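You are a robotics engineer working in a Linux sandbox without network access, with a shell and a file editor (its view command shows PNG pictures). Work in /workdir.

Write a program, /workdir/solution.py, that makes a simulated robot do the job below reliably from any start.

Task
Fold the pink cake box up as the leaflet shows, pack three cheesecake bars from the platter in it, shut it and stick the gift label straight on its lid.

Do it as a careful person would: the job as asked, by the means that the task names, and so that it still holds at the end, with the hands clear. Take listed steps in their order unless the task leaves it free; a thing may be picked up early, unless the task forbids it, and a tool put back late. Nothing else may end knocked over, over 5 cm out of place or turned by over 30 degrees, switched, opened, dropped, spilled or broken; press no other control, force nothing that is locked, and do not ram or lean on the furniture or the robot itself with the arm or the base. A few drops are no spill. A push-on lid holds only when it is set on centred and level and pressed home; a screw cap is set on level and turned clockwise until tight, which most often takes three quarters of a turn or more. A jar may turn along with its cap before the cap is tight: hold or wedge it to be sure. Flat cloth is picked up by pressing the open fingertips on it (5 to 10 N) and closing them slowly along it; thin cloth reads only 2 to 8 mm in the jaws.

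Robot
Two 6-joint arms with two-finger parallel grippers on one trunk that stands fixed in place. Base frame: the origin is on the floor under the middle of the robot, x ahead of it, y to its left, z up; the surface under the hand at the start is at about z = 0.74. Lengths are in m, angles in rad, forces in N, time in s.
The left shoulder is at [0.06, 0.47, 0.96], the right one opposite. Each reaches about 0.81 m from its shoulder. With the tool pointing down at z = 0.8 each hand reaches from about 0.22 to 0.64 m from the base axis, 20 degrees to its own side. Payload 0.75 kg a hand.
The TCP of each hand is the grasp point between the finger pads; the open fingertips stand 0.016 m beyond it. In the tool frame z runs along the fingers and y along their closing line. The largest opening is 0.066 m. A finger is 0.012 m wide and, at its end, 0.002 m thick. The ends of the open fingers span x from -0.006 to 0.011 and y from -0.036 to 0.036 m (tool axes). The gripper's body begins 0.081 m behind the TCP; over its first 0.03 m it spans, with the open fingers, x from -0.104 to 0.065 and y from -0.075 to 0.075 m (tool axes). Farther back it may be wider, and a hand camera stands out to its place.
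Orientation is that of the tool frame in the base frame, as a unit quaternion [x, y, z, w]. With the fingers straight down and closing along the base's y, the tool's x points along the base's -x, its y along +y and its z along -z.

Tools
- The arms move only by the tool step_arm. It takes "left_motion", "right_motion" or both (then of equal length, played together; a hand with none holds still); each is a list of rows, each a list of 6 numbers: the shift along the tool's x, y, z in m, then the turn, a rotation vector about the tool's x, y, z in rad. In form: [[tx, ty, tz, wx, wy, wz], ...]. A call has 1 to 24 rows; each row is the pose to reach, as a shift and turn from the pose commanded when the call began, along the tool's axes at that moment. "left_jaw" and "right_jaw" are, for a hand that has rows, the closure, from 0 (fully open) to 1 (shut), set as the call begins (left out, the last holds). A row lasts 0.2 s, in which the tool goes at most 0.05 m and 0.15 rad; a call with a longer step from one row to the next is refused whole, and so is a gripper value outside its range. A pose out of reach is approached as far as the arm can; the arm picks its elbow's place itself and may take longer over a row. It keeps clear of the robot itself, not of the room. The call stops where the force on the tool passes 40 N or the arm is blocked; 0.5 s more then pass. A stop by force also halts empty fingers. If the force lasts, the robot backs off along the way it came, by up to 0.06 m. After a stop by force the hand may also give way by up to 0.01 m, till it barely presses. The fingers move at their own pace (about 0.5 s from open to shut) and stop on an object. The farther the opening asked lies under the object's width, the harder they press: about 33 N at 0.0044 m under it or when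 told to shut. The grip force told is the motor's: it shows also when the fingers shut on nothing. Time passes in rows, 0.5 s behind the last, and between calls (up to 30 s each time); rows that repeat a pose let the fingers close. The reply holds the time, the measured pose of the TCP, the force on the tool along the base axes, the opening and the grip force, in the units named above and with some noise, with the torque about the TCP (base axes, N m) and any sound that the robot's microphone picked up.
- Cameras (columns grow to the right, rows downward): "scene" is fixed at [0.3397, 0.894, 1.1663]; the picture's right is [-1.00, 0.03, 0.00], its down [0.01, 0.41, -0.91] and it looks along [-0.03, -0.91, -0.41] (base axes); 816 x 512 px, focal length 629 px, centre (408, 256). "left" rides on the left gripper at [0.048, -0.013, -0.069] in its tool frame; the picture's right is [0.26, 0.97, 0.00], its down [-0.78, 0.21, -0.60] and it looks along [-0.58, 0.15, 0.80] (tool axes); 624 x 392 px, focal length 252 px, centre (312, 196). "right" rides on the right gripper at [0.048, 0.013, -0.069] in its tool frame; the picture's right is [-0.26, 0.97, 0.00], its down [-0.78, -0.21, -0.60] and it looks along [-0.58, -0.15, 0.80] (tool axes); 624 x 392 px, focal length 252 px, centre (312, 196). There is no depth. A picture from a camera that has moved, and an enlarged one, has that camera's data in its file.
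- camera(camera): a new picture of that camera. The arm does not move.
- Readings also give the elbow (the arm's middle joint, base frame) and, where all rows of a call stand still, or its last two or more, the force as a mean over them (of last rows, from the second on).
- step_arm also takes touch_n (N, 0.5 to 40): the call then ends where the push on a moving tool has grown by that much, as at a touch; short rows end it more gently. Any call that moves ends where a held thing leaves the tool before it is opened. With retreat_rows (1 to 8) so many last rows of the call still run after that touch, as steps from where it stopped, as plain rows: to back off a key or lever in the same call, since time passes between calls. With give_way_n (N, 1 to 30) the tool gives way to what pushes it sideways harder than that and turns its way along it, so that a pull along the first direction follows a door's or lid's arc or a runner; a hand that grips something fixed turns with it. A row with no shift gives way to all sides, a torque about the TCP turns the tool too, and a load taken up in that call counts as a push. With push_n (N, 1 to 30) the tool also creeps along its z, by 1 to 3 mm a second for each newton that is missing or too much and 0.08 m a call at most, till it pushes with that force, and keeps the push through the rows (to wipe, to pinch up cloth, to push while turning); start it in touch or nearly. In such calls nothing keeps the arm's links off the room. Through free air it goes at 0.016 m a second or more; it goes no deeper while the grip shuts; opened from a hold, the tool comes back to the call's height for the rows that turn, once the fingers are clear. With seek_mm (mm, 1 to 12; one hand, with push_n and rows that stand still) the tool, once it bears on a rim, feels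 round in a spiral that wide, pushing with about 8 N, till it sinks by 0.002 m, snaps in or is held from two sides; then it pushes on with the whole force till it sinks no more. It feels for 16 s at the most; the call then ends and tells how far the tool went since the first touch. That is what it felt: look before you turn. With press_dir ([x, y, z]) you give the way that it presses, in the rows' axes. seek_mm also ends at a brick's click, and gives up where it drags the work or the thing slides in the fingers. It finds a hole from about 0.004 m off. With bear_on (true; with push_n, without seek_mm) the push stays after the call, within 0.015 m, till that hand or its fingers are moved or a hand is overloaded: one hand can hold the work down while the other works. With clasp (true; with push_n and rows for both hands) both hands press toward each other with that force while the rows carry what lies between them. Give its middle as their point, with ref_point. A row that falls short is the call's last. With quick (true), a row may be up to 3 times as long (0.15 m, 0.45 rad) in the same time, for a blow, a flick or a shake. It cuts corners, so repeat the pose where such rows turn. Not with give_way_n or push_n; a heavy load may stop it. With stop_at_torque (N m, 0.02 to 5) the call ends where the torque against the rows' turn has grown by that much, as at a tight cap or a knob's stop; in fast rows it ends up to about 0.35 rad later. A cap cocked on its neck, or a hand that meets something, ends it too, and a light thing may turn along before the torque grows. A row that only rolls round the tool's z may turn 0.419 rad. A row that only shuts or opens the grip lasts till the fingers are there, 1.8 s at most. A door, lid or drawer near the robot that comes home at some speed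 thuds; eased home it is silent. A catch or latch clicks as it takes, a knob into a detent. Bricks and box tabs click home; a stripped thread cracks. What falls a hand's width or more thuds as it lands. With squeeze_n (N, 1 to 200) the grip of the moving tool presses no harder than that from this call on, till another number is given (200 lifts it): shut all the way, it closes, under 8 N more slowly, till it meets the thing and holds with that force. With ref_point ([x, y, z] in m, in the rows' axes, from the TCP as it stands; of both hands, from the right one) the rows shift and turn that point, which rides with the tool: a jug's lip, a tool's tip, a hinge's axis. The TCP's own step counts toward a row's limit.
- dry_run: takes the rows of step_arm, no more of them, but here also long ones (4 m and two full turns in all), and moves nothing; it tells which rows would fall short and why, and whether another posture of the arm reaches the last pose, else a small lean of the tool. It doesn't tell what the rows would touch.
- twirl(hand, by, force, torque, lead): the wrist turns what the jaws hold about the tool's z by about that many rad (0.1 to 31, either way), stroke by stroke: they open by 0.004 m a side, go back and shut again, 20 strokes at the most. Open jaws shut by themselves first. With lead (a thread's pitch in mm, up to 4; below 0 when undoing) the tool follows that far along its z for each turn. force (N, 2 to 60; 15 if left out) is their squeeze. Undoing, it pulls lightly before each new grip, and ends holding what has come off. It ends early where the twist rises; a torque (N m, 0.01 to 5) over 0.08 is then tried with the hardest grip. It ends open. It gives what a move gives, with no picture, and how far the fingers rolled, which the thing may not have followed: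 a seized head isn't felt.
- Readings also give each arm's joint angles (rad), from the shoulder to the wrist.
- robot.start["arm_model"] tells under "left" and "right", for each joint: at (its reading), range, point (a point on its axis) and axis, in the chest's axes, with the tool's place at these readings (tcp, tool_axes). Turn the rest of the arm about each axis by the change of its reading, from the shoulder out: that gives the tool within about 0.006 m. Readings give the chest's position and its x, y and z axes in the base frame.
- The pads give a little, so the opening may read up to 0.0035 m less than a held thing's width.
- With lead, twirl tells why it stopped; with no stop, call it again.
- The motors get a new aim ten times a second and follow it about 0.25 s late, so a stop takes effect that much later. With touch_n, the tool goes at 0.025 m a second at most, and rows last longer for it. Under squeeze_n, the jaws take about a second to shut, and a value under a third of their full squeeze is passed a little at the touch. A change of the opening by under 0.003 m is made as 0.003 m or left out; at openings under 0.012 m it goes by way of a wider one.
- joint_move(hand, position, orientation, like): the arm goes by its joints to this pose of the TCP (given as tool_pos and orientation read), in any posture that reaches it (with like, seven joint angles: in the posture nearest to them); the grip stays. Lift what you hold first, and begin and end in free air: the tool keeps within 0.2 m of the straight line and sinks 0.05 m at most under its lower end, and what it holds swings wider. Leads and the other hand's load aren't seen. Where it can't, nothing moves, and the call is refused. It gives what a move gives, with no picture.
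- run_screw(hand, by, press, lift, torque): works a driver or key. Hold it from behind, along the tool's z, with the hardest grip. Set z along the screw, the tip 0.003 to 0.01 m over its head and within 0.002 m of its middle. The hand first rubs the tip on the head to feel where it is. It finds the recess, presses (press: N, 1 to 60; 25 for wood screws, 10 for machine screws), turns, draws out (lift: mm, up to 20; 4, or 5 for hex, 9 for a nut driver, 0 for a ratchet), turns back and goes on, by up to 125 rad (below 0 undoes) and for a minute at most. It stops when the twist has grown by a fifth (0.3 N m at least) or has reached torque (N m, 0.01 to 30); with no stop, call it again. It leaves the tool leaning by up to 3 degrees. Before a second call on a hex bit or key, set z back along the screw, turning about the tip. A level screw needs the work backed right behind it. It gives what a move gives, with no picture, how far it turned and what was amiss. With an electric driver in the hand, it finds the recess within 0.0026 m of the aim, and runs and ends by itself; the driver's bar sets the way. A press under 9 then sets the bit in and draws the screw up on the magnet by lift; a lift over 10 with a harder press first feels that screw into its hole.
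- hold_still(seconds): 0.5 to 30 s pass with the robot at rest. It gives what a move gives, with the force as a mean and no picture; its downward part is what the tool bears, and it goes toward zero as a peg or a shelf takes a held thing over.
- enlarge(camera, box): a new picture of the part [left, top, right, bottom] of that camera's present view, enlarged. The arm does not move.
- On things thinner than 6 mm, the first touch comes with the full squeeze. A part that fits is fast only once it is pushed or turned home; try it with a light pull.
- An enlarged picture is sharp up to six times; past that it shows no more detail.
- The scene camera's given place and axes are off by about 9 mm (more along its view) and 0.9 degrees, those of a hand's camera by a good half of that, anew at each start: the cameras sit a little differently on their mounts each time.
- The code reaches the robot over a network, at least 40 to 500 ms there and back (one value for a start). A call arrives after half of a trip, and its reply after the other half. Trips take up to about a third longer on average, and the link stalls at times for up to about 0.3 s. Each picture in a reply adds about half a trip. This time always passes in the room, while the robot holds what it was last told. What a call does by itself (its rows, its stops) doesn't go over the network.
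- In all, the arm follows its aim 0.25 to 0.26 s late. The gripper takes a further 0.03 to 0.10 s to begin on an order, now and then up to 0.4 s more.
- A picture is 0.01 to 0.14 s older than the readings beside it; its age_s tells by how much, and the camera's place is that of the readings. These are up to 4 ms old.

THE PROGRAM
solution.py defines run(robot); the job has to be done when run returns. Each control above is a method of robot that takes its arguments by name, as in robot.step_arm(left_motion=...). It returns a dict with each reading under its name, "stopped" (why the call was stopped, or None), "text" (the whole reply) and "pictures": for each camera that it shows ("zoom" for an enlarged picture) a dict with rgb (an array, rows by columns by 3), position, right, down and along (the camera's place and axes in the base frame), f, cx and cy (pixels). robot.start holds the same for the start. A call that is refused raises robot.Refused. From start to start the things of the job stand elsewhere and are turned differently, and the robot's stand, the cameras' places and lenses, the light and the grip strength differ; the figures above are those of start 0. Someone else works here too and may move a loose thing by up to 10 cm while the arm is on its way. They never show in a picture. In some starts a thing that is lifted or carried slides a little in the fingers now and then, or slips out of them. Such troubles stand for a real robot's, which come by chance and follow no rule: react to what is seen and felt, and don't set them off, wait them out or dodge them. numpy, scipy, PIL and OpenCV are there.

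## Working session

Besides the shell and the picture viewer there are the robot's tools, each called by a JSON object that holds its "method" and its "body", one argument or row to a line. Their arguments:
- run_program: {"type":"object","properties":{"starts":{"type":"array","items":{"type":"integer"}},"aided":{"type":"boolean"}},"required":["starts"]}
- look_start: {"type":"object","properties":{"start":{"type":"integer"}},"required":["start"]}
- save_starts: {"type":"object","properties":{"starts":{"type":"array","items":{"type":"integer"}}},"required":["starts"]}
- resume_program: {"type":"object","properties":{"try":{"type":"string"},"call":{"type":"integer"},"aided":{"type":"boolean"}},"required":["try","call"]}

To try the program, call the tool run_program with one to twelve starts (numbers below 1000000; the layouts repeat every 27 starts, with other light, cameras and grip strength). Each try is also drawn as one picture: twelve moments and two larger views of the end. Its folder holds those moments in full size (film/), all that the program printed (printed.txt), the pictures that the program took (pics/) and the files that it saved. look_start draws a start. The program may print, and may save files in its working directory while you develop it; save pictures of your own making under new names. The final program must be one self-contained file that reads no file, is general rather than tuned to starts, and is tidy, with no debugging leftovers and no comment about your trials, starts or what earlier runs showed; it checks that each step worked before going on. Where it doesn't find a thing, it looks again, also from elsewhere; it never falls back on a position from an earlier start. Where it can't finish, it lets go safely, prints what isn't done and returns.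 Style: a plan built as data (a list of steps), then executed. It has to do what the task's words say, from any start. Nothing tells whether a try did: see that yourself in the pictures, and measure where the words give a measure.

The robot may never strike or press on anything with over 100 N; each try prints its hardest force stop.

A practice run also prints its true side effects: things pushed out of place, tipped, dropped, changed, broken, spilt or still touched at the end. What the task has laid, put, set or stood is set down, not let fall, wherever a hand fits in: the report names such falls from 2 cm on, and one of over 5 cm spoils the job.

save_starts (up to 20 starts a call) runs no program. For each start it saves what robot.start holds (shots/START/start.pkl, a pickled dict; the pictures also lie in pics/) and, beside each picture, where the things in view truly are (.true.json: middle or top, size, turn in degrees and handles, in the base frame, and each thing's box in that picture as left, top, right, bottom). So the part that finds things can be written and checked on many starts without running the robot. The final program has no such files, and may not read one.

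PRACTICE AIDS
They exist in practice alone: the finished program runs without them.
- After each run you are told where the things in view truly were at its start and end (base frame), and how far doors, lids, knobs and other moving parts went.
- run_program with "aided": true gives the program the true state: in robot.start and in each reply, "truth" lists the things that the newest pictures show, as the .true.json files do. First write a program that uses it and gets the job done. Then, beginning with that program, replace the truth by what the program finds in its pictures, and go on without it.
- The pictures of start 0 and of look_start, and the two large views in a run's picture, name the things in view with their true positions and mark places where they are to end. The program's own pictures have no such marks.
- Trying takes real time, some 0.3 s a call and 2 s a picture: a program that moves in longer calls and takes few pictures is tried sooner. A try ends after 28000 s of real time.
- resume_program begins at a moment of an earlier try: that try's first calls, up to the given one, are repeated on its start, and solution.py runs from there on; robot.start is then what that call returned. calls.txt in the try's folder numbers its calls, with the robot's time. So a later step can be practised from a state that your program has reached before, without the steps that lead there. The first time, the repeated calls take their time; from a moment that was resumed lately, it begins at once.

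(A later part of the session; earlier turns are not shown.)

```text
truly, at the end (base frame, m): gift label middle [0.413, 0.003, 0.805], turned -90.0 degrees; pink cake box left wall top middle [0.412, 0.113, 0.805], turned to 86.4 degrees (shut 90.0, open 0.0); label feeder middle [0.468, -0.284, 0.777], turned -83.0 degrees; pink cake box right wall top middle [0.412, -0.067, 0.805], turned to 84.7 degrees (shut 90.0, open 0.0); pink cake box left outer wall middle [0.412, 0.117, 0.773], turned to 89.6 degrees (shut 90.0, open 0.0); pink cake box left lid wing middle [0.414, 0.106, 0.779], turned to 89.1 degrees (shut 90.0, open 0.0); pink cake box left inner wall middle [0.412, 0.11, 0.774], turned to 93.0 degrees (shut 90.0, open 0.0); pink cake box right outer wall middle [0.412, -0.07, 0.773], turned to 89.6 degrees (shut 90.0, open 0.0); pink cake box right inner wall middle [0.412, -0.063, 0.774], turned to 94.6 degrees (shut 90.0, open 0.0); pink cake box lid middle [0.413, 0.023, 0.802], turned to 91.3 degrees (shut 90.0, open 0.0); pink cake box front wall middle [0.355, 0.023, 0.773], turned to 89.4 degrees (shut 90.0, open 0.0); pink cake box back wall middle [0.468, 0.023, 0.773], turned to 91.0 degrees (shut 90.0, open 0.0); platter middle [0.406, 0.54, 0.743], turned 151.0 degrees
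truly, parts that move: pink cake box right inner wall turns from 90 (shut) to 0 (open) degrees: 0 at the start, 0 to 110.3 on the way, 94.6 at the end; pink cake box right wall top turns from 90 (shut) to 0 (open) degrees: 0 at the start, -4 to 85.4 on the way, 84.7 at the end; pink cake box right back ear turns from 90 (shut) to 0 (open) degrees: 0 at the start, -60.5 to 134 on the way, 89.5 at the end; pink cake box right outer wall turns from 90 (shut) to 0 (open) degrees: -0 at the start, -0.2 to 90.3 on the way, 89.6 at the end; pink cake box right lid wing turns from 90 (shut) to 0 (open) degrees: 0 at the start, -0.1 to 160.6 on the way, 89.1 at the end; pink cake box left front ear turns from 90 (shut) to 0 (open) degrees: -0 at the start, -20.3 to 147.8 on the way, 89.5 at the end; pink cake box right front ear turns from 90 (shut) to 0 (open) degrees: -0 at the start, -42.8 to 147.2 on the way, 89.5 at the end; pink cake box left inner wall turns from 90 (shut) to 0 (open) degrees: 0 at the start, 0 to 110.5 on the way, 93 at the end
The box is folded, packed, shut and labelled.

start 227: the program ran to its end; ended at 2042 s after 1284 calls; force stops 0; side effects: none; picture: runs/104_start227/film.png
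truly, at the start (base frame, m): pink cake box middle [0.348, -0.013, 0.741], turned -92.0 degrees; cheesecake bar middle [0.357, 0.469, 0.758], turned 18.0 degrees; pink cake box inside top [0.352, -0.013, 0.743], turned -92.0 degrees; cheesecake bar middle [0.401, 0.319, 0.758], turned 19.0 degrees; cheesecake bar middle [0.379, 0.394, 0.758], turned 14.0 degrees; gift label middle [0.408, -0.407, 0.815], turned -116.0 degrees; pink cake box front wall middle [0.26, -0.01, 0.741], turned to 0.0 degrees (shut 90.0, open 0.0); pink cake box right front ear middle [0.258, -0.125, 0.741], turned to -0.0 degrees (shut 90.0, open 0.0); pink cake box left inner wall middle [0.354, 0.181, 0.741], turned to 0.0 degrees (shut 90.0, open 0.0); pink cake box right outer wall middle [0.344, -0.138, 0.741], turned to -0.0 degrees (shut 90.0, open 0.0); pink cake box left wall top middle [0.353, 0.147, 0.741], turned to 0.0 degrees (shut 90.0, open 0.0); pink cake box right wall top middle [0.343, -0.173, 0.741], turned to 0.0 degrees (shut 90.0, open 0.0); pink cake box back wall middle [0.436, -0.016, 0.741], turned to -0.0 degrees (shut 90.0, open 0.0); pink cake box left front ear middle [0.265, 0.105, 0.741], turned to -0.0 degrees (shut 90.0, open 0.0); pink cake box left outer wall middle [0.352, 0.112, 0.741], turned to -0.0 degrees (shut 90.0, open 0.0); pink cake box right back ear middle [0.431, -0.131, 0.741], turned to 0.0 degrees (shut 90.0, open 0.0)
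truly, at the end (base frame, m): gift label middle [0.416, 0.004, 0.804], turned -89.0 degrees; pink cake box left wall top middle [0.408, 0.117, 0.805], turned to 86.2 degrees (shut 90.0, open 0.0); pink cake box left outer wall middle [0.408, 0.12, 0.773], turned to 89.6 degrees (shut 90.0, open 0.0); pink cake box left lid wing middle [0.409, 0.109, 0.779], turned to 89.1 degrees (shut 90.0, open 0.0); pink cake box left inner wall middle [0.408, 0.113, 0.774], turned to 93.1 degrees (shut 90.0, open 0.0); pink cake box right wall top middle [0.415, -0.063, 0.805], turned to 83.9 degrees (shut 90.0, open 0.0); platter middle [0.379, 0.394, 0.743], turned 16.0 degrees; label feeder middle [0.441, -0.423, 0.777], turned -115.0 degrees; pink cake box right outer wall middle [0.416, -0.067, 0.773], turned to 89.6 degrees (shut 90.0, open 0.0); pink cake box right inner wall middle [0.415, -0.06, 0.774], turned to 95.4 degrees (shut 90.0, open 0.0); pink cake box lid middle [0.412, 0.027, 0.802], turned to 91.2 degrees (shut 90.0, open 0.0); pink cake box front wall middle [0.355, 0.024, 0.773], turned to 89.2 degrees (shut 90.0, open 0.0); pink cake box back wall middle [0.468, 0.029, 0.773], turned to 91.2 degrees (shut 90.0, open 0.0)
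truly, parts that move: pink cake box front wall turns from 90 (shut) to 0 (open) degrees: 0 at the start, 0 to 150.1 on the way, 89.2 at the end; pink cake box right front ear turns from 90 (shut) to 0 (open) degrees: -0 at the start, -34.5 to 141.7 on the way, 89.5 at the end; pink cake box left inner wall turns from 90 (shut) to 0 (open) degrees: 0 at the start, 0 to 110.5 on the way, 93.1 at the end; pink cake box right outer wall turns from 90 (shut) to 0 (open) degrees: -0 at the start, -0.2 to 90.1 on the way, 89.6 at the end; pink cake box left wall top turns from 90 (shut) to 0 (open) degrees: 0 at the start, -2.7 to 87.1 on the way, 86.2 at the end; pink cake box right wall top turns from 90 (shut) to 0 (open) degrees: 0 at the start, -3.2 to 85 on the way, 83.9 at the end; pink cake box back wall turns from 90 (shut) to 0 (open) degrees: -0 at the start, -1.9 to 158.4 on the way, 91.2 at the end; pink cake box left front ear turns from 90 (shut) to 0 (open) degrees: -0 at the start, -16 to 148.4 on the way, 89.5 at the end
The box is folded, packed, shut and labelled.

start 229: the program ran to its end; ended at 2241 s after 1359 calls; force stops 0; side effects: none; picture: runs/104_start229/film.png
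truly, at the start (base frame, m): pink cake box middle [0.28, 0.074, 0.741], turned -80.0 degrees; cheesecake bar middle [0.352, 0.317, 0.758], turned -47.0 degrees; pink cake box inside top [0.284, 0.075, 0.743], turned -80.0 degrees; cheesecake bar middle [0.412, 0.368, 0.758], turned -52.0 degrees; cheesecake bar middle [0.471, 0.418, 0.758], turned -48.0 degrees; gift label middle [0.454, -0.274, 0.815], turned -124.0 degrees; pink cake box right outer wall middle [0.302, -0.049, 0.741], turned to -0.0 degrees (shut 90.0, open 0.0); pink cake box right wall top middle [0.308, -0.083, 0.741], turned to 0.0 degrees (shut 90.0, open 0.0); pink cake box right front ear middle [0.215, -0.054, 0.741], turned to -0.0 degrees (shut 90.0, open 0.0); pink cake box right back ear middle [0.386, -0.024, 0.741], turned to 0.0 degrees (shut 90.0, open 0.0); pink cake box front wall middle [0.194, 0.059, 0.741], turned to 0.0 degrees (shut 90.0, open 0.0); pink cake box right inner wall middle [0.315, -0.117, 0.741], turned to 0.0 degrees (shut 90.0, open 0.0); pink cake box back wall middle [0.367, 0.09, 0.741], turned to -0.0 degrees (shut 90.0, open 0.0); pink cake box right lid wing middle [0.471, 0.001, 0.741], turned to 0.0 degrees (shut 90.0, open 0.0); pink cake box lid middle [0.452, 0.105, 0.741], turned to -0.0 degrees (shut 90.0, open 0.0); pink cake box left outer wall middle [0.258, 0.197, 0.741], turned to -0.0 degrees (shut 90.0, open 0.0)
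truly, at the end (base frame, m): gift label middle [0.414, -0.005, 0.804], turned -91.0 degrees; pink cake box left wall top middle [0.411, 0.106, 0.805], turned to 86.7 degrees (shut 90.0, open 0.0); pink cake box left outer wall middle [0.411, 0.109, 0.773], turned to 89.6 degrees (shut 90.0, open 0.0); pink cake box right wall top middle [0.407, -0.075, 0.805], turned to 87.3 degrees (shut 90.0, open 0.0); pink cake box left lid wing middle [0.412, 0.098, 0.779], turned to 89.1 degrees (shut 90.0, open 0.0); pink cake box left inner wall middle [0.411, 0.102, 0.774], turned to 92.6 degrees (shut 90.0, open 0.0); label feeder middle [0.486, -0.296, 0.777], turned -124.0 degrees; pink cake box right outer wall middle [0.407, -0.078, 0.773], turned to 89.6 degrees (shut 90.0, open 0.0); pink cake box right inner wall middle [0.407, -0.071, 0.774], turned to 92.1 degrees (shut 90.0, open 0.0); platter middle [0.437, 0.393, 0.743], turned -43.0 degrees; pink cake box lid middle [0.409, 0.016, 0.802], turned to 91.2 degrees (shut 90.0, open 0.0); pink cake box front wall middle [0.352, 0.017, 0.773], turned to 89.3 degrees (shut 90.0, open 0.0); pink cake box back wall middle [0.465, 0.014, 0.773], turned to 91.1 degrees (shut 90.0, open 0.0)
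truly, parts that move: pink cake box right outer wall turns from 90 (shut) to 0 (open) degrees: -0 at the start, -0.1 to 90.3 on the way, 89.6 at the end; pink cake box right wall top turns from 90 (shut) to 0 (open) degrees: 0 at the start, -2.9 to 88 on the way, 87.3 at the end; pink cake box right front ear turns from 90 (shut) to 0 (open) degrees: -0 at the start, -43.3 to 147.2 on the way, 89.5 at the end; pink cake box right back ear turns from 90 (shut) to 0 (open) degrees: 0 at the start, -56.5 to 139.2 on the way, 89.5 at the end; pink cake box front wall turns from 90 (shut) to 0 (open) degrees: 0 at the start, 0 to 152.3 on the way, 89.3 at the end; pink cake box right inner wall turns from 90 (shut) to 0 (open) degrees: 0 at the start, -0.1 to 109.5 on the way, 92.1 at the end; pink cake box back wall turns from 90 (shut) to 0 (open) degrees: -0 at the start, -0.4 to 155.6 on the way, 91.1 at the end; pink cake box right lid wing turns from 90 (shut) to 0 (open) degrees: 0 at the start, 0 to 162.9 on the way, 89.1 at the end
The box is folded, packed, shut and labelled.

start 234: the program ran to its end; ended at 2283 s after 1275 calls; force stops 0; side effects: none; picture: runs/104_start234/film.png
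truly, at the start (base frame, m): pink cake box middle [0.485, 0.029, 0.741], turned 76.0 degrees; cheesecake bar middle [0.419, 0.403, 0.758], turned -76.0 degrees; pink cake box inside top [0.481, 0.03, 0.743], turned 76.0 degrees; cheesecake bar middle [0.496, 0.418, 0.758], turned -81.0 degrees; cheesecake bar middle [0.572, 0.432, 0.758], turned -77.0 degrees; gift label middle [0.448, -0.324, 0.815], turned -115.0 degrees; pink cake box left back ear middle [0.373, -0.061, 0.741], turned to 0.0 degrees (shut 90.0, open 0.0); pink cake box left lid wing middle [0.29, -0.03, 0.741], turned to 0.0 degrees (shut 90.0, open 0.0); pink cake box left outer wall middle [0.454, -0.092, 0.741], turned to -0.0 degrees (shut 90.0, open 0.0); pink cake box left wall top middle [0.446, -0.126, 0.741], turned to 0.0 degrees (shut 90.0, open 0.0); pink cake box left inner wall middle [0.437, -0.159, 0.741], turned to 0.0 degrees (shut 90.0, open 0.0); pink cake box back wall middle [0.399, 0.05, 0.741], turned to -0.0 degrees (shut 90.0, open 0.0); pink cake box lid middle [0.316, 0.072, 0.741], turned to -0.0 degrees (shut 90.0, open 0.0); platter middle [0.496, 0.418, 0.743], turned -79.0 degrees; pink cake box tuck flap middle [0.235, 0.092, 0.741], turned to -0.0 degrees (shut 90.0, open 0.0); pink cake box left front ear middle [0.541, -0.104, 0.741], turned to -0.0 degrees (shut 90.0, open 0.0)
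truly, at the end (base frame, m): gift label middle [0.406, -0.001, 0.804], turned -91.0 degrees; pink cake box left wall top middle [0.408, 0.111, 0.805], turned to 87.8 degrees (shut 90.0, open 0.0); pink cake box right wall top middle [0.403, -0.069, 0.805], turned to 86.1 degrees (shut 90.0, open 0.0); pink cake box left outer wall middle [0.408, 0.114, 0.773], turned to 89.6 degrees (shut 90.0, open 0.0); pink cake box left lid wing middle [0.408, 0.103, 0.779], turned to 89.2 degrees (shut 90.0, open 0.0); pink cake box left inner wall middle [0.407, 0.107, 0.774], turned to 91.5 degrees (shut 90.0, open 0.0); label feeder middle [0.482, -0.34, 0.777], turned -115.0 degrees; pink cake box right outer wall middle [0.402, -0.073, 0.773], turned to 89.6 degrees (shut 90.0, open 0.0); pink cake box right inner wall middle [0.403, -0.065, 0.774], turned to 93.2 degrees (shut 90.0, open 0.0); pink cake box right lid wing middle [0.404, -0.061, 0.779], turned to 90.8 degrees (shut 90.0, open 0.0); pink cake box lid middle [0.405, 0.021, 0.802], turned to 91.3 degrees (shut 90.0, open 0.0); pink cake box front wall middle [0.348, 0.022, 0.773], turned to 89.3 degrees (shut 90.0, open 0.0); platter middle [0.496, 0.418, 0.743], turned -79.0 degrees
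truly, parts that move: pink cake box left back ear turns from 90 (shut) to 0 (open) degrees: 0 at the start, -63.2 to 141.8 on the way, 89.5 at the end; pink cake box left lid wing turns from 90 (shut) to 0 (open) degrees: 0 at the start, 0 to 160.9 on the way, 89.2 at the end; pink cake box left outer wall turns from 90 (shut) to 0 (open) degrees: -0 at the start, -0.1 to 90.3 on the way, 89.6 at the end; pink cake box left wall top turns from 90 (shut) to 0 (open) degrees: 0 at the start, -3.8 to 88.5 on the way, 87.8 at the end; pink cake box left inner wall turns from 90 (shut) to 0 (open) degrees: 0 at the start, 0 to 105.7 on the way, 91.5 at the end; pink cake box back wall turns from 90 (shut) to 0 (open) degrees: -0 at the start, -0.4 to 158.6 on the way, 91.1 at the end; pink cake box lid turns from 90 (shut) to 0 (open) degrees: -0 at the start, -14.3 to 91.5 on the way, 91.3 at the end; pink cake box tuck flap turns from 90 (shut) to 0 (open) degrees: -0 at the start, -2.2 to 132.2 on the way, 88.3 at the end
The box is folded, packed, shut and labelled.

start 239: the program ran to its end; ended at 1660 s after 1025 calls; force stops 0; side effects: none; picture: runs/104_start239/film.png
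truly, at the start (base frame, m): pink cake box middle [0.335, -0.078, 0.741], turned -91.0 degrees; cheesecake bar middle [0.305, 0.433, 0.758], turned -174.0 degrees; pink cake box inside top [0.339, -0.078, 0.743], turned -91.0 degrees; cheesecake bar middle [0.314, 0.278, 0.758], turned -175.0 degrees; cheesecake bar middle [0.31, 0.356, 0.758], turned -179.0 degrees; gift label middle [0.533, -0.32, 0.815], turned -78.0 degrees; pink cake box back wall middle [0.423, -0.079, 0.741], turned to -0.0 degrees (shut 90.0, open 0.0); pink cake box front wall middle [0.247, -0.076, 0.741], turned to 0.0 degrees (shut 90.0, open 0.0); pink cake box right outer wall middle [0.333, -0.203, 0.741], turned to -0.0 degrees (shut 90.0, open 0.0); pink cake box left outer wall middle [0.337, 0.047, 0.741], turned to -0.0 degrees (shut 90.0, open 0.0); pink cake box right back ear middle [0.42, -0.194, 0.741], turned to 0.0 degrees (shut 90.0, open 0.0); pink cake box left back ear middle [0.424, 0.036, 0.741], turned to 0.0 degrees (shut 90.0, open 0.0); pink cake box left inner wall middle [0.338, 0.116, 0.741], turned to 0.0 degrees (shut 90.0, open 0.0); pink cake box right front ear middle [0.247, -0.191, 0.741], turned to -0.0 degrees (shut 90.0, open 0.0); pink cake box left front ear middle [0.25, 0.039, 0.741], turned to -0.0 degrees (shut 90.0, open 0.0); pink cake box right wall top middle [0.332, -0.238, 0.741], turned to 0.0 degrees (shut 90.0, open 0.0)
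truly, at the end (base frame, m): pink cake box middle [0.366, -0.029, 0.741], turned -88.0 degrees; cheesecake bar middle [0.372, 0.02, 0.755], turned 169.0 degrees; pink cake box inside top [0.37, -0.029, 0.743], turned -88.0 degrees; cheesecake bar middle [0.378, -0.076, 0.755], turned -169.0 degrees; cheesecake bar middle [0.305, 0.433, 0.758], turned -174.0 degrees; pink cake box right lid wing middle [0.429, -0.132, 0.86], turned to 0.1 degrees (shut 90.0, open 0.0); pink cake box right wall top middle [0.37, -0.12, 0.805], turned to 85.4 degrees (shut 90.0, open 0.0); pink cake box left lid wing middle [0.42, 0.078, 0.86], turned to 0.0 degrees (shut 90.0, open 0.0); platter middle [0.31, 0.356, 0.743], turned -177.0 degrees; pink cake box right outer wall middle [0.37, -0.123, 0.773], turned to 89.6 degrees (shut 90.0, open 0.0); pink cake box tuck flap middle [0.426, -0.027, 0.942], turned to -0.0 degrees (shut 90.0, open 0.0); pink cake box right inner wall middle [0.37, -0.116, 0.774], turned to 93.9 degrees (shut 90.0, open 0.0); pink cake box left wall top middle [0.363, 0.061, 0.805], turned to 88.3 degrees (shut 90.0, open 0.0); pink cake box lid middle [0.424, -0.027, 0.859], turned to -0.2 degrees (shut 90.0, open 0.0); pink cake box left outer wall middle [0.363, 0.064, 0.773], turned to 89.6 degrees (shut 90.0, open 0.0); pink cake box left inner wall middle [0.363, 0.057, 0.774], turned to 91.0 degrees (shut 90.0, open 0.0)
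truly, parts that move: pink cake box back wall turns from 90 (shut) to 0 (open) degrees: -0 at the start, -0.3 to 158.6 on the way, 89.3 at the end; pink cake box front wall turns from 90 (shut) to 0 (open) degrees: 0 at the start, 0 to 152.6 on the way, 89.7 at the end; pink cake box right outer wall turns from 90 (shut) to 0 (open) degrees: -0 at the start, -0.2 to 90 on the way, 89.6 at the end; pink cake box left outer wall turns from 90 (shut) to 0 (open) degrees: -0 at the start, -0.1 to 90.3 on the way, 89.6 at the end; pink cake box right back ear turns from 90 (shut) to 0 (open) degrees: 0 at the start, -65.9 to 141.8 on the way, 89.5 at the end; pink cake box left back ear turns from 90 (shut) to 0 (open) degrees: 0 at the start, -64.1 to 141.2 on the way, 89.5 at the end; pink cake box left inner wall turns from 90 (shut) to 0 (open) degrees: 0 at the start, 0 to 108.8 on the way, 91 at the end; pink cake box right front ear turns from 90 (shut) to 0 (open) degrees: -0 at the start, -44.5 to 142.1 on the way, 89.5 at the end
pack the third bar: a move fell short: out of reach
pack the third bar: a move fell short: out of reach
pack the third bar: a move fell short: out of reach
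pack the third bar: a move fell short: out of reach
pack the third bar: a move fell short: out of reach
pack the third bar: a move fell short: out of reach
pack the third bar: it did not work in 6 tries
Not done: pack the third bar, fold the tuck, turn the left wing, turn the right wing, fold the left wing, fold the right wing, shut the lid, stick the label on

start 241: the program ran to its end; ended at 2060 s after 1210 calls; force stops 0; side effects: none; picture: runs/104_start241/film.png
truly, at the start (base frame, m): pink cake box middle [0.315, -0.058, 0.741], turned -69.0 degrees; cheesecake bar middle [0.422, 0.435, 0.758], turned 1.0 degrees; pink cake box inside top [0.319, -0.057, 0.743], turned -69.0 degrees; cheesecake bar middle [0.42, 0.279, 0.758], turned 2.0 degrees; cheesecake bar middle [0.421, 0.357, 0.758], turned -3.0 degrees; gift label middle [0.52, -0.389, 0.815], turned -59.0 degrees; platter middle [0.421, 0.357, 0.743], turned -1.0 degrees; pink cake box left lid wing middle [0.44, 0.104, 0.741], turned to 0.0 degrees (shut 90.0, open 0.0); pink cake box left back ear middle [0.354, 0.081, 0.741], turned to 0.0 degrees (shut 90.0, open 0.0); pink cake box left inner wall middle [0.245, 0.123, 0.741], turned to 0.0 degrees (shut 90.0, open 0.0); pink cake box front wall middle [0.234, -0.09, 0.741], turned to 0.0 degrees (shut 90.0, open 0.0); pink cake box left wall top middle [0.257, 0.091, 0.741], turned to 0.0 degrees (shut 90.0, open 0.0); pink cake box left outer wall middle [0.27, 0.058, 0.741], turned to -0.0 degrees (shut 90.0, open 0.0); pink cake box left front ear middle [0.193, 0.018, 0.741], turned to -0.0 degrees (shut 90.0, open 0.0); pink cake box back wall middle [0.397, -0.026, 0.741], turned to -0.0 degrees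 (shut 90.0, open 0.0); pink cake box tuck flap middle [0.555, 0.036, 0.741], turned to -0.0 degrees (shut 90.0, open 0.0)
truly, at the end (base frame, m): gift label middle [0.415, 0.0, 0.804], turned -89.0 degrees; pink cake box left wall top middle [0.407, 0.109, 0.805], turned to 86.9 degrees (shut 90.0, open 0.0); pink cake box left outer wall middle [0.407, 0.113, 0.773], turned to 89.6 degrees (shut 90.0, open 0.0); pink cake box left lid wing middle [0.408, 0.102, 0.779], turned to 89.1 degrees (shut 90.0, open 0.0); pink cake box right wall top middle [0.408, -0.071, 0.805], turned to 86.0 degrees (shut 90.0, open 0.0); pink cake box left inner wall middle [0.407, 0.106, 0.774], turned to 92.4 degrees (shut 90.0, open 0.0); platter middle [0.421, 0.357, 0.743], turned -1.0 degrees; pink cake box right outer wall middle [0.408, -0.074, 0.773], turned to 89.6 degrees (shut 90.0, open 0.0); pink cake box right lid wing middle [0.409, -0.063, 0.779], turned to 89.1 degrees (shut 90.0, open 0.0); pink cake box right inner wall middle [0.408, -0.067, 0.774], turned to 93.3 degrees (shut 90.0, open 0.0); pink cake box lid middle [0.408, 0.019, 0.802], turned to 91.3 degrees (shut 90.0, open 0.0); pink cake box front wall middle [0.351, 0.019, 0.773], turned to 89.3 degrees (shut 90.0, open 0.0); label feeder middle [0.553, -0.37, 0.777], turned -59.0 degrees; pink cake box back wall middle [0.464, 0.019, 0.773], turned to 91.1 degrees (shut 90.0, open 0.0)
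truly, parts that move: pink cake box left lid wing turns from 90 (shut) to 0 (open) degrees: 0 at the start, -0.6 to 160.2 on the way, 89.1 at the end; pink cake box left back ear turns from 90 (shut) to 0 (open) degrees: 0 at the start, -59.2 to 141.9 on the way, 89.5 at the end; pink cake box left inner wall turns from 90 (shut) to 0 (open) degrees: 0 at the start, 0 to 110.2 on the way, 92.4 at the end; pink cake box front wall turns from 90 (shut) to 0 (open) degrees: 0 at the start, 0 to 151 on the way, 89.3 at the end; pink cake box left wall top turns from 90 (shut) to 0 (open) degrees: 0 at the start, -3.9 to 87.9 on the way, 86.9 at the end; pink cake box left outer wall turns from 90 (shut) to 0 (open) degrees: -0 at the start, -0.1 to 90.4 on the way, 89.6 at the end; pink cake box left front ear turns from 90 (shut) to 0 (open) degrees: -0 at the start, -38.4 to 146.7 on the way, 89.5 at the end; pink cake box back wall turns from 90 (shut) to 0 (open) degrees: -0 at the start, -0.7 to 157.1 on the way, 91.1 at the end
The box is folded, packed, shut and labelled.

start 242: the program ran to its end; ended at 2337 s after 1194 calls; force stops 0; side effects: none; picture: runs/104_start242/film.png
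truly, at the start (base frame, m): pink cake box middle [0.366, 0.031, 0.741], turned -70.0 degrees; cheesecake bar middle [0.602, 0.51, 0.758], turned 158.0 degrees; pink cake box inside top [0.369, 0.032, 0.743], turned -70.0 degrees; cheesecake bar middle [0.535, 0.369, 0.758], turned 157.0 degrees; cheesecake bar middle [0.568, 0.439, 0.758], turned 153.0 degrees; gift label middle [0.444, -0.277, 0.815], turned -123.0 degrees; pink cake box right front ear middle [0.324, -0.107, 0.741], turned to -0.0 degrees (shut 90.0, open 0.0); pink cake box right outer wall middle [0.409, -0.087, 0.741], turned to -0.0 degrees (shut 90.0, open 0.0); pink cake box front wall middle [0.283, 0.0, 0.741], turned to 0.0 degrees (shut 90.0, open 0.0); pink cake box right wall top middle [0.421, -0.12, 0.741], turned to 0.0 degrees (shut 90.0, open 0.0); pink cake box right inner wall middle [0.432, -0.152, 0.741], turned to 0.0 degrees (shut 90.0, open 0.0); pink cake box right back ear middle [0.487, -0.048, 0.741], turned to 0.0 degrees (shut 90.0, open 0.0); pink cake box back wall middle [0.448, 0.061, 0.741], turned to -0.0 degrees (shut 90.0, open 0.0); pink cake box left inner wall middle [0.299, 0.213, 0.741], turned to 0.0 degrees (shut 90.0, open 0.0); pink cake box left back ear middle [0.407, 0.168, 0.741], turned to 0.0 degrees (shut 90.0, open 0.0); pink cake box left wall top middle [0.311, 0.181, 0.741], turned to 0.0 degrees (shut 90.0, open 0.0)
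truly, at the end (base frame, m): gift label middle [0.404, 0.001, 0.804], turned -89.0 degrees; pink cake box left wall top middle [0.4, 0.11, 0.805], turned to 85.2 degrees (shut 90.0, open 0.0); pink cake box left outer wall middle [0.4, 0.113, 0.773], turned to 89.6 degrees (shut 90.0, open 0.0); pink cake box left lid wing middle [0.401, 0.101, 0.779], turned to 91.1 degrees (shut 90.0, open 0.0); pink cake box left inner wall middle [0.4, 0.106, 0.774], turned to 94.1 degrees (shut 90.0, open 0.0); pink cake box right wall top middle [0.402, -0.07, 0.805], turned to 86.8 degrees (shut 90.0, open 0.0); label feeder middle [0.476, -0.298, 0.777], turned -123.0 degrees; pink cake box right outer wall middle [0.402, -0.074, 0.773], turned to 89.6 degrees (shut 90.0, open 0.0); pink cake box right lid wing middle [0.403, -0.062, 0.779], turned to 90.2 degrees (shut 90.0, open 0.0); pink cake box right inner wall middle [0.402, -0.067, 0.774], turned to 92.6 degrees (shut 90.0, open 0.0); pink cake box lid middle [0.402, 0.02, 0.802], turned to 91.2 degrees (shut 90.0, open 0.0); pink cake box front wall middle [0.344, 0.019, 0.773], turned to 89.3 degrees (shut 90.0, open 0.0); pink cake box back wall middle [0.457, 0.02, 0.773], turned to 91.1 degrees (shut 90.0, open 0.0); platter middle [0.568, 0.439, 0.743], turned 155.0 degrees
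truly, parts that move: pink cake box right front ear turns from 90 (shut) to 0 (open) degrees: -0 at the start, -31.5 to 146.3 on the way, 89.5 at the end; pink cake box right outer wall turns from 90 (shut) to 0 (open) degrees: -0 at the start, -0.2 to 90.5 on the way, 89.6 at the end; pink cake box front wall turns from 90 (shut) to 0 (open) degrees: 0 at the start, 0 to 149.3 on the way, 89.3 at the end; pink cake box right wall top turns from 90 (shut) to 0 (open) degrees: 0 at the start, -4.2 to 90.4 on the way, 86.8 at the end; pink cake box right inner wall turns from 90 (shut) to 0 (open) degrees: 0 at the start, 0 to 110 on the way, 92.6 at the end; pink cake box right back ear turns from 90 (shut) to 0 (open) degrees: 0 at the start, -66.5 to 137.1 on the way, 89.5 at the end; pink cake box back wall turns from 90 (shut) to 0 (open) degrees: -0 at the start, -0.6 to 158.7 on the way, 91.1 at the end; pink cake box left inner wall turns from 90 (shut) to 0 (open) degrees: 0 at the start, 0 to 110.2 on the way, 94.1 at the end
The box is folded, packed, shut and labelled.
```

```bash
cd /workdir; ls; ls runs | tail -20; wc -l src/*.py solution.py; tail -30 runs/104_start217/printed.txt; tail -30 runs/104_start239/printed.txt
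```

```text
chk.py
ck
dev
devcfg.py
final.py
final_v1.py
lay.py
mk.sh
mont.py
pics
runs
shots
solution.py
src
start0
tr.sh
103_start18
103_start20
103_start21
103_start22
103_start23
103_start24
103_start25
103_start26
104_start216
104_start217
104_start219
104_start221
104_start223
104_start225
104_start227
104_start229
104_start234
104_start239
104_start241
104_start242
   139 src/a_kin.py
   208 src/b_arm.py
   130 src/c_model.py
   230 src/d_sight.py
   120 src/dev.py
   104 src/e_things.py
   423 src/exp.py
   104 src/f_room.py
   245 src/g_bench.py
   472 src/h_job.py
    96 src/i_plan.py
  1728 solution.py
  3999 total
fold the right back ear: the right hand has no proper hold: its jaws read 0.0 mm
pack the third bar: the left arm cannot reach [0.643 0.339 0.825]
drawing back: the left arm cannot reach [0.634 0.338 0.854]
pack the third bar: a move fell short: stopped in row 10 (left hand): the arm was blocked; the commanded pose is now the measured one
Not done: pack the third bar, fold the tuck, turn the left wing, turn the right wing, fold the left wing, fold the right wing, shut the lid, stick the label on
pack the third bar: a move fell short: out of reach
pack the third bar: a move fell short: out of reach
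pack the third bar: a move fell short: out of reach
pack the third bar: a move fell short: out of reach
pack the third bar: a move fell short: out of reach
pack the third bar: a move fell short: out of reach
pack the third bar: it did not work in 6 tries
Not done: pack the third bar, fold the tuck, turn the left wing, turn the right wing, fold the left wing, fold the right wing, shut the lid, stick the label on
```

```bash
cd /workdir; cat src/i_plan.py; cat src/g_bench.py
```

```text
# Where a step wants the box: at best, and from and to (x, y, yaw); and points near it (mm) that the hands pass.
Need = namedtuple('Need', 'best low high hands', defaults=([(0, 0, 0)],))
AT_FRONT = {s: [(s * 32, -188, 80), (s * 84, -188, 80), (-s * 141, -92, 40)] for s in SIDE}
AT_END = {s: [(s * 262, -35, 40), (s * 262, 15, 40), (s * 275, -35, 80), (s * 275, 15, 80), (s * 215, 70, 80)] for s in SIDE}
AT_EAR = {s: [(s * 245, 8, 40), (s * 235, -55, 40), (s * 282, -25, 65), (s * 255, -75, 65), (s * 225, 75, 75)] for s in SIDE}
FRONT_FREE = [Need((0.365, 0.05, -95), (0.32, 0.035, -124), (0.372, 0.08, -88), AT_FRONT[-1]),
              Need((0.365, -0.05, -85), (0.32, -0.08, -92), (0.372, -0.035, -56), AT_FRONT[1])]
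END_FREE = {s: Need((0.36, 0, -90), (0.315, -0.05, -96), (0.38, 0.04, -84), AT_END[s]) for s in SIDE}
SEESAW = Need((0.35, 0.035, -90), (0.325, -0.04, -92), (0.365, 0.04, -80), [(-200, 100, 40), (-240, 60, 40), (-250, 150, 60)])
LEFT_EAR = Need((0.348, 0.035, -94), (0.341, 0.005, -97), (0.356, 0.06, -93), AT_EAR[-1])
RIGHT_EAR = Need((0.348, 0, -90), (0.34, -0.05, -90), (0.356, 0.02, -86), AT_EAR[1])
SQUARE = Need((0.348, 0, -90), (0.336, -0.03, -92), (0.364, 0.03, -88))
FRONT_EARS = {s: Need(SQUARE.best, (0.336, -0.03, -91 - s), (0.364, 0.03, -89 - s)) for s in SIDE}
ROUGHLY = Need(SQUARE.best, (0.325, -0.05, -98), (0.39, 0.05, -82))
FARTHER = Need((0.41, 0.02, -90), (0.39, 0.012, -95), (0.42, 0.05, -85))

# A step: its skill, the places where that can have the box, the angles that it should leave the creases at,
# the least angles that will do, and any other test of its result.
Step = namedtuple('Step', 'title skill args needs folds least test', defaults=({}, {}, lambda job: True))


def side_steps(s, n):
    return [Step(f'crease the {n} wall', Job.crease_side, (s,), [SQUARE._replace(hands=AT_END[s])],
                 {f'{n} outer': 43, f'{n} top': 42, f'{n} inner': 22}, {f'{n} outer': 30, f'{n} top': 30}),
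            Step(f'latch the {n} wall', Job.latch_side, (s,), [SQUARE],
                 {f'{n} {part}': 90 for part in ('outer', 'top', 'inner', 'front ear', 'back ear')}, {f'{n} outer': 80},
                 lambda job: 'click' in job.bot.heard)]


PLAN = [
    Step('find the blank', Job.survey, (), [], test=lambda job: job.box is not None),
    Step('raise the front wall', Job.rock_front, (), FRONT_FREE, {'front': 27}, {'front': 18}),
    Step('raise the front wall more', Job.rock_front, (), FRONT_FREE, {'front': 46}, {'front': 38}),
    *[Step(f'raise the {n} end', Job.rock_side, (s,), [END_FREE[s]], {f'{n} inner': 22}, {f'{n} inner': 15})
      for s, n in SIDE.items()],
    Step('fold the back wall', Job.fold_back_wall, (), [SEESAW],
         {'back': 92, 'left back ear': -14, 'right back ear': -30}, {'back': 86}),
    Step('fold the left back ear', Job.fold_back_ear, (-1,), [LEFT_EAR],
         {'left back ear': 85}, {'left back ear': 70, 'lid': -45}),
    Step('fold the right back ear', Job.fold_back_ear, (1,), [RIGHT_EAR],
         {'right back ear': 83}, {'right back ear': 65, 'lid': -45}),
    Step('fold the front wall', Job.fold_front_wall, (), [SQUARE],
         {'front': 89, 'left front ear': -16, 'right front ear': -16}, {'front': 78}),
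    *[Step(f'fold the {n} front ear', Job.fold_front_ear, (s,), [FRONT_EARS[s]], {f'{n} front ear': 86}, {f'{n} front ear': 68})
      for s, n in SIDE.items()],
    *side_steps(-1, 'left'),
    *side_steps(1, 'right'),
    Step('pack the first bar', Job.pack, (-28,), [SQUARE], test=lambda job: job.bars_packed() >= 1),
    Step('pack the second bar', Job.pack, (28,), [SQUARE], test=lambda job: job.bars_packed() >= 2),
    Step('pack the third bar', Job.pack, (0,), [SQUARE], test=lambda job: job.bars_packed() >= 3),
    Step('fold the tuck', Job.fold_tuck, (), [SQUARE], {'tuck': 59}, {'tuck': 45}),
    *[Step(f'turn the {n} wing', Job.fold_wing, (s,), [SQUARE], {f'{n} wing': 54}, {f'{n} wing': 42}) for s, n in SIDE.items()],
    *[Step(f'fold the {n} wing', Job.fold_wing, (s,), [SQUARE], {f'{n} wing': 86}, {f'{n} wing': 70}) for s, n in SIDE.items()],
    Step('shut the lid', Job.shut, (), [ROUGHLY], {'lid': 90, 'tuck': 90, 'left wing': 90, 'right wing': 90}, {'lid': 84}),
    Step('stick the label on', Job.stick_label, (), [FARTHER], test=lambda job: job.labelled),
]
TRIES = 6


def is_done(job, step):
    return step.test(job) and all(job.box.angles[name] >= angle for name, angle in step.least.items())


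def carry_out(job, step):
    """Try a step till its result is seen."""
    job.bot.heard = ''
    for _ in range(TRIES):
        if is_done(job, step):
            return
        try:
            if step.needs:
                job.bring(step.needs)
            step.skill(job, *step.args)
            smooth = True
        except (Trouble, job.bot.api.Refused) as trouble:
            print(f'{step.title}: {trouble}')
            job.withdraw()
            smooth = False
        if job.box:
            job.look(step.folds, step.least, smooth)
    if not is_done(job, step):
        raise Trouble(f'it did not work in {TRIES} tries')


def run(robot):
    job = Job(robot)
    for number, step in enumerate(PLAN):
        try:
            carry_out(job, step)
        except (Trouble, robot.Refused) as trouble:
            job.withdraw()
            print(f'{step.title}: {trouble}\nNot done:', ', '.join(step.title for step in PLAN[number:]))
            return
    print('The box is folded, packed, shut and labelled.')


AHEAD = flat(0, 0, TABLE, -90)  # a frame like the box's, with x to the robot's right and y ahead of it
PARK = (250, 295, 230), (27, -2), (-1, 0)
VIEWPOINTS = [PARK, ((330, 380, 330), (25, 0), (-1, 0)), ((230, 260, 340), (10, -10), (-1, 1))]
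LOOKOUTS = [*[((y, 430, 360), (0, 0), (-1, 0)) for y in (450, 540, 630, 360)],
            *[((450, x, 360), (0, -10), (-0.5, 1)) for x in (260, 400)]]
SURVEY = [((300, 290, 260), (0, -12), (0, 1)), ((160, 360, 280), (6, -38), (-0.3, 1)), ((160, 290, 150), (10, -25), (-0.8, 1)),
          ((240, 330, 160), (40, 0), (-1, 0)), ((220, 460, 180), (12, 10), (-1, -0.7)), ((140, 500, 190), (8, 12), (-0.2, -1)),
          PARK]
SIDE = {-1: 'left', 1: 'right'}


def hand_pose(frame, s, tip, lean=(0, 0), mount=(0, -1)):
    """A hand with its fingertips at a point (mm), its back leaning toward x and y (degrees) and the mount of its
    camera pointing a way. With s = -1 all is mirrored to the left."""
    mirror = np.array([s, 1, 1])
    R = axes(-mirror * (*np.tan(np.radians(lean)), 1), -mirror * (*mount, 0))
    return frame @ pose(mirror * tip * MM - R @ TIP, R)


def straddle(T, way, width):
    """An open hand with one fingertip where the shut hand has both, and the other one toward a side."""
    return pose(T[:3, 1] * np.sign(T[:3, 1] @ way) * width / 2 * MM) @ T


def on_label(label, y, z, down):
    """A hand that reaches along a label to a point (mm) on or over its middle line, pointing down by an angle."""
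    return label @ pose(np.array([0, y, z]) * MM, axes((0, cosd(down), -sind(down)), (1, 0, 0))) @ pose(-TIP)


def raised(T, height):
    return pose(UP * height * MM) @ T


def drawn_back(T, distance):
    return T @ pose([0, 0, -distance * MM])


class Bench:
    """The robot with what it has seen of the box and the room: looking, holding and dragging."""

    def __init__(self, api):
        self.bot = Robot(api)
        self.cameras = {'scene': Camera('scene'), **{arm.name: Camera(arm.name, arm) for arm in self.bot.arms}}
        self.room = Room()
        self.box, self.views, self.checked = None, [], False
        self.folds = {}  # the angle at which each crease was left

    def hands(self, s):
        """The arm on one side, and the other one."""
        return self.bot.arms[::-s]

    def way(self, x, y):
        return self.box.frame[:3, :3] @ (x, y, 0)

    def on(self, s, *place):
        return hand_pose(self.box.frame, s, *place)

    def where(self, arm, local=TIP):
        """A point of the hand in the box's frame, in mm."""
        return apply(inv(self.box.frame) @ arm.pose, local) / MM

    def view(self, name):
        camera = self.cameras[name]
        if not self.bot.rested:  # a picture is older than the readings beside it
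            self.bot.wait(0.7)
        return View(camera, self.bot.api.camera(camera=name)['pictures'][name], camera.arm and camera.arm.q)

    def park(self, *sides, place=PARK):
        for s in sides or (1, -1):
            arm, goal = self.hands(s)[0], hand_pose(AHEAD, s, *place)
            if np.abs(arm.goal - goal).max() > 0.01 or arm.width < 0.06:
                self.bot.swing(arm, goal, jaw=66)

    def withdraw(self):
        """Let go of the card and draw back whichever hand is near it, one that holds it down last."""
        for arm in sorted(self.bot.arms, key=lambda arm: -arm.push[2]):
            self.bot.anchor(arm)
            arm.rest()
            try:
                if arm.tip[2] < TABLE + 0.215:
                    self.bot.go(arm, *[arm.goal] * 3, jaw=66 * (arm.width > MM), squeeze_n=200)
                    self.bot.go(arm, raised(drawn_back(arm.goal, 55), 15), step=0.015)
                    self.bot.go(arm, raised(arm.goal, max(0, 130 - (arm.tip[2] - TABLE) / MM)))
            except (Trouble, self.bot.api.Refused) as trouble:
                print(f'drawing back: {trouble}')

    def survey(self):
        """Look at the blank from all round, to learn the errors of arms and cameras, and at what stands near it."""
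        for arm in self.bot.arms:
            self.bot.anchor(arm)
        views = []
        for place in SURVEY:
            self.bot.move({self.hands(s)[0]: [hand_pose(AHEAD, s, *place)] for s in SIDE}, dict.fromkeys(self.bot.arms, 0), 0.04)
            views += [self.view(name) for name in SIDE.values()]
        views.append(self.view('scene'))
        box, share = calibrate(views[::-1])
        for arm in self.bot.arms:
            arm.goal = arm.chain.fk(arm.q_goal + arm.offset)
        if share < 0.85:
            raise Trouble('the pictures do not agree on the blank')
        foot = find_leaflet(views)
        if foot is None:
            raise Trouble('the leaflet is not in sight')
        self.room.note_leaflet(foot)
        self.seek_bars(box, 3)
        self.seek_label()
        self.box = box

    def seek_bars(self, box, count):
        """The bars outside the box, seen from as many lookouts as it takes."""
        bars = []
        for place in LOOKOUTS:
            self.bot.swing(self.bot.left, hand_pose(AHEAD, -1, *place), jaw=0)
            bars += [bar for bar in find_bars(self.view('left')) if not near(bar, bars) and not near(bar, [box.frame], 0.09)]
            if len(bars) >= count:
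                break
        if not bars:
            raise Trouble('no bar is in sight')
        self.room.note_bars(bars)
        return bars

    def seek_label(self):
        for place in LOOKOUTS:
            self.bot.swing(self.bot.right, hand_pose(AHEAD, 1, *place), jaw=66)
            for label in find_label(self.view('right')):
                self.room.note_label(label)
                return label
        raise Trouble('the label is not in sight')

    def look(self, expected={}, watched=(), likely=True, sides=()):
        """Park the hands and fit the box to all three pictures, with the expected folds or the former ones.
        Where the pictures can hardly tell those apart, it counts whether the expected ones are likely."""
        guesses = [Box(*self.box.place, {**self.folds, **folds}) for folds in [expected, {}][:1 + bool(expected)]]
        far = [(x, y, yaw) for x in (-0.07, 0, 0.07) for y in (-0.07, 0, 0.07) for yaw in (-25, 0, 25)]
        for place in VIEWPOINTS:
            self.park(*sides, place=place)
            self.views = [self.view(name) for name in self.cameras]
            for shifts, enough in (([(0, 0, 0)], 0.7), (far, 0.55)):
                results = [measure(guess, self.views, watched, shifts) for guess in guesses]
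                best = np.argmax([result[0] for result in results] + np.array([12 if likely else -12, 0])[:len(results)])
                _, box, share = results[best]
                if share > enough:
                    self.box, self.checked = box, False
                    self.folds = {**guesses[best].angles, **{name: box.angles[name] for name in watched}}
                    return
        raise Trouble('the box does not look as it should')

    def has_moved(self, arm):
        """Whether the box has left its place, as a hand and the scene camera see it."""
        box = climb(self.box, [self.view(arm.name), self.view('scene')], (20, 8))[1]
        return norm((box.place - self.box.place) * LEVER) > 0.018

    def glance(self, arm):
        """Make sure, just before it is first touched, that the box is where it was."""
        if not self.checked:
            self.checked = True
            if self.has_moved(arm):
                raise Trouble('the box has been moved')

    def hover(self, arm, spot, high=90):
        """Bring the shut fingertips from above to just over a spot."""
        height = (apply(spot, TIP)[2] - TABLE) / MM
        self.bot.swing(arm, raised(spot, max(high - height, 45)), jaw=0)
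        self.glance(arm)
        self.bot.settle(arm, raised(spot, 12))

    def hold(self, arm, spot, force, high=90):
        """Press the shut fingertips on a spot, and keep them there."""
        bot = self.bot
        self.hover(arm, spot, high)
        bot.go(arm, raised(spot, 2))
        bot.go(arm, arm.goal, arm.goal, push=-force * UP)
        if abs(arm.force[2] - force) > 3:
            bot.go(arm, arm.goal, push=arm.push + np.clip(arm.force[2] - force, -8, 8) * UP)
        if apply(spot, TIP)[2] < TABLE + 0.005:
            self.note_height(arm, CARD)

    def note_height(self, arm, height):
        """Correct an arm's reading of its height while its fingertips press on a surface at a known one (mm)."""
        error = TABLE + height * MM - arm.tip[2]
        if abs(error) < 0.009 and arm.force[2] > 5:
            arm.lift += error

    def let_go(self, arm, rise=80):
        self.bot.go(arm, arm.goal, push=0)
        self.bot.go(arm, raised(arm.goal, rise))

    def handle(self, s):
        """Where a hand holds one side of the box down once the back wall is up."""
        if self.folds.get(f'{SIDE[s]} outer', 0) < 20:
            spot = self.on(s, (145, -25, 3), (0, -10), (1, 0))
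            return spot if spot[0, 3] > 0.282 else self.on(s, (145, 0, 3), (18, 0), (1, 0))  # clear of the robot's stand
        if self.folds.get('lid', 0) > 83:
            return self.on(s, (66, -15, 66), (20, 0), (1, 0))
        if self.folds.get(f'{SIDE[s]} outer', 0) > 78:
            return self.on(s, (87, -31, 68), (35, -4), (1, 0))
        return self.on(s, (50, -22, 3), (4, 0), (1, 0))

    def bring(self, needs):
        """Drag the box with both hands till it stands as a step needs it."""
        for _ in range(8):
            goal = self.room.station(self.box, needs)
            if goal is None:
                return
            route = self.room.route(self.box, goal)
            if self.box.angles['back'] < 30:
                spots, count = self.room.grips(self.box, route)
                if count < 2:
                    raise Trouble('the hands find no hold on the blank')
                tips = [apply(inv(AHEAD) @ self.box.frame, np.r_[spot[:2], 3] * MM) / MM for spot in spots]
                self.drag([hand_pose(AHEAD, 1, tip, (0, 0), (0, 1)) for tip in tips], route[:count])
            else:
                self.drag([self.handle(s) for s in SIDE], route)
            self.look()
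        raise Trouble('the box does not get to its place')

    def drag(self, spots, route, force=9):
        bot = self.bot
        for arm, spot in zip(bot.arms, spots):
            self.hold(arm, spot, force)
        grips = {arm: apply(inv(route[0]) @ arm.goal, TIP) for arm in bot.arms}
        for first in range(1, len(route), 2):
            paths = {}
            for arm, grip in grips.items():
                ways = [apply(frame, grip) - apply(arm.goal, TIP) for frame in route[first:first + 2]]
                paths[arm] = [pose(way) @ arm.goal for way in ways]
                arm.push = 0.5 * force * ways[-1] / max(norm(ways[-1]), 0.005) + UP * (arm.push[2] + 0.5 * (arm.force[2] - force))
            bot.move(paths, step=0.008)
        for arm in bot.arms:
            arm.push = np.zeros(3)
        for rise in (10, 70):
            bot.move({arm: [raised(arm.goal, rise)] for arm in bot.arms})
        self.box = Box(*route[-1][:2, 3], yaw_of(route[-1]), self.box.angles)

    def pinch(self, arm):
        """Shut the jaws on the card."""
        self.bot.go(arm, *[arm.goal] * 5, jaw=0, squeeze_n=200)
        self.check_jaws(arm, 0.8, 5)

    def check_jaws(self, arm, least, most):
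        """Make sure by the jaws' opening (mm) that they hold what they should."""
        if not least < arm.width / MM < most:
            raise Trouble(f'the {arm.name} hand has no proper hold: its jaws read {arm.width / MM:.1f} mm')
```

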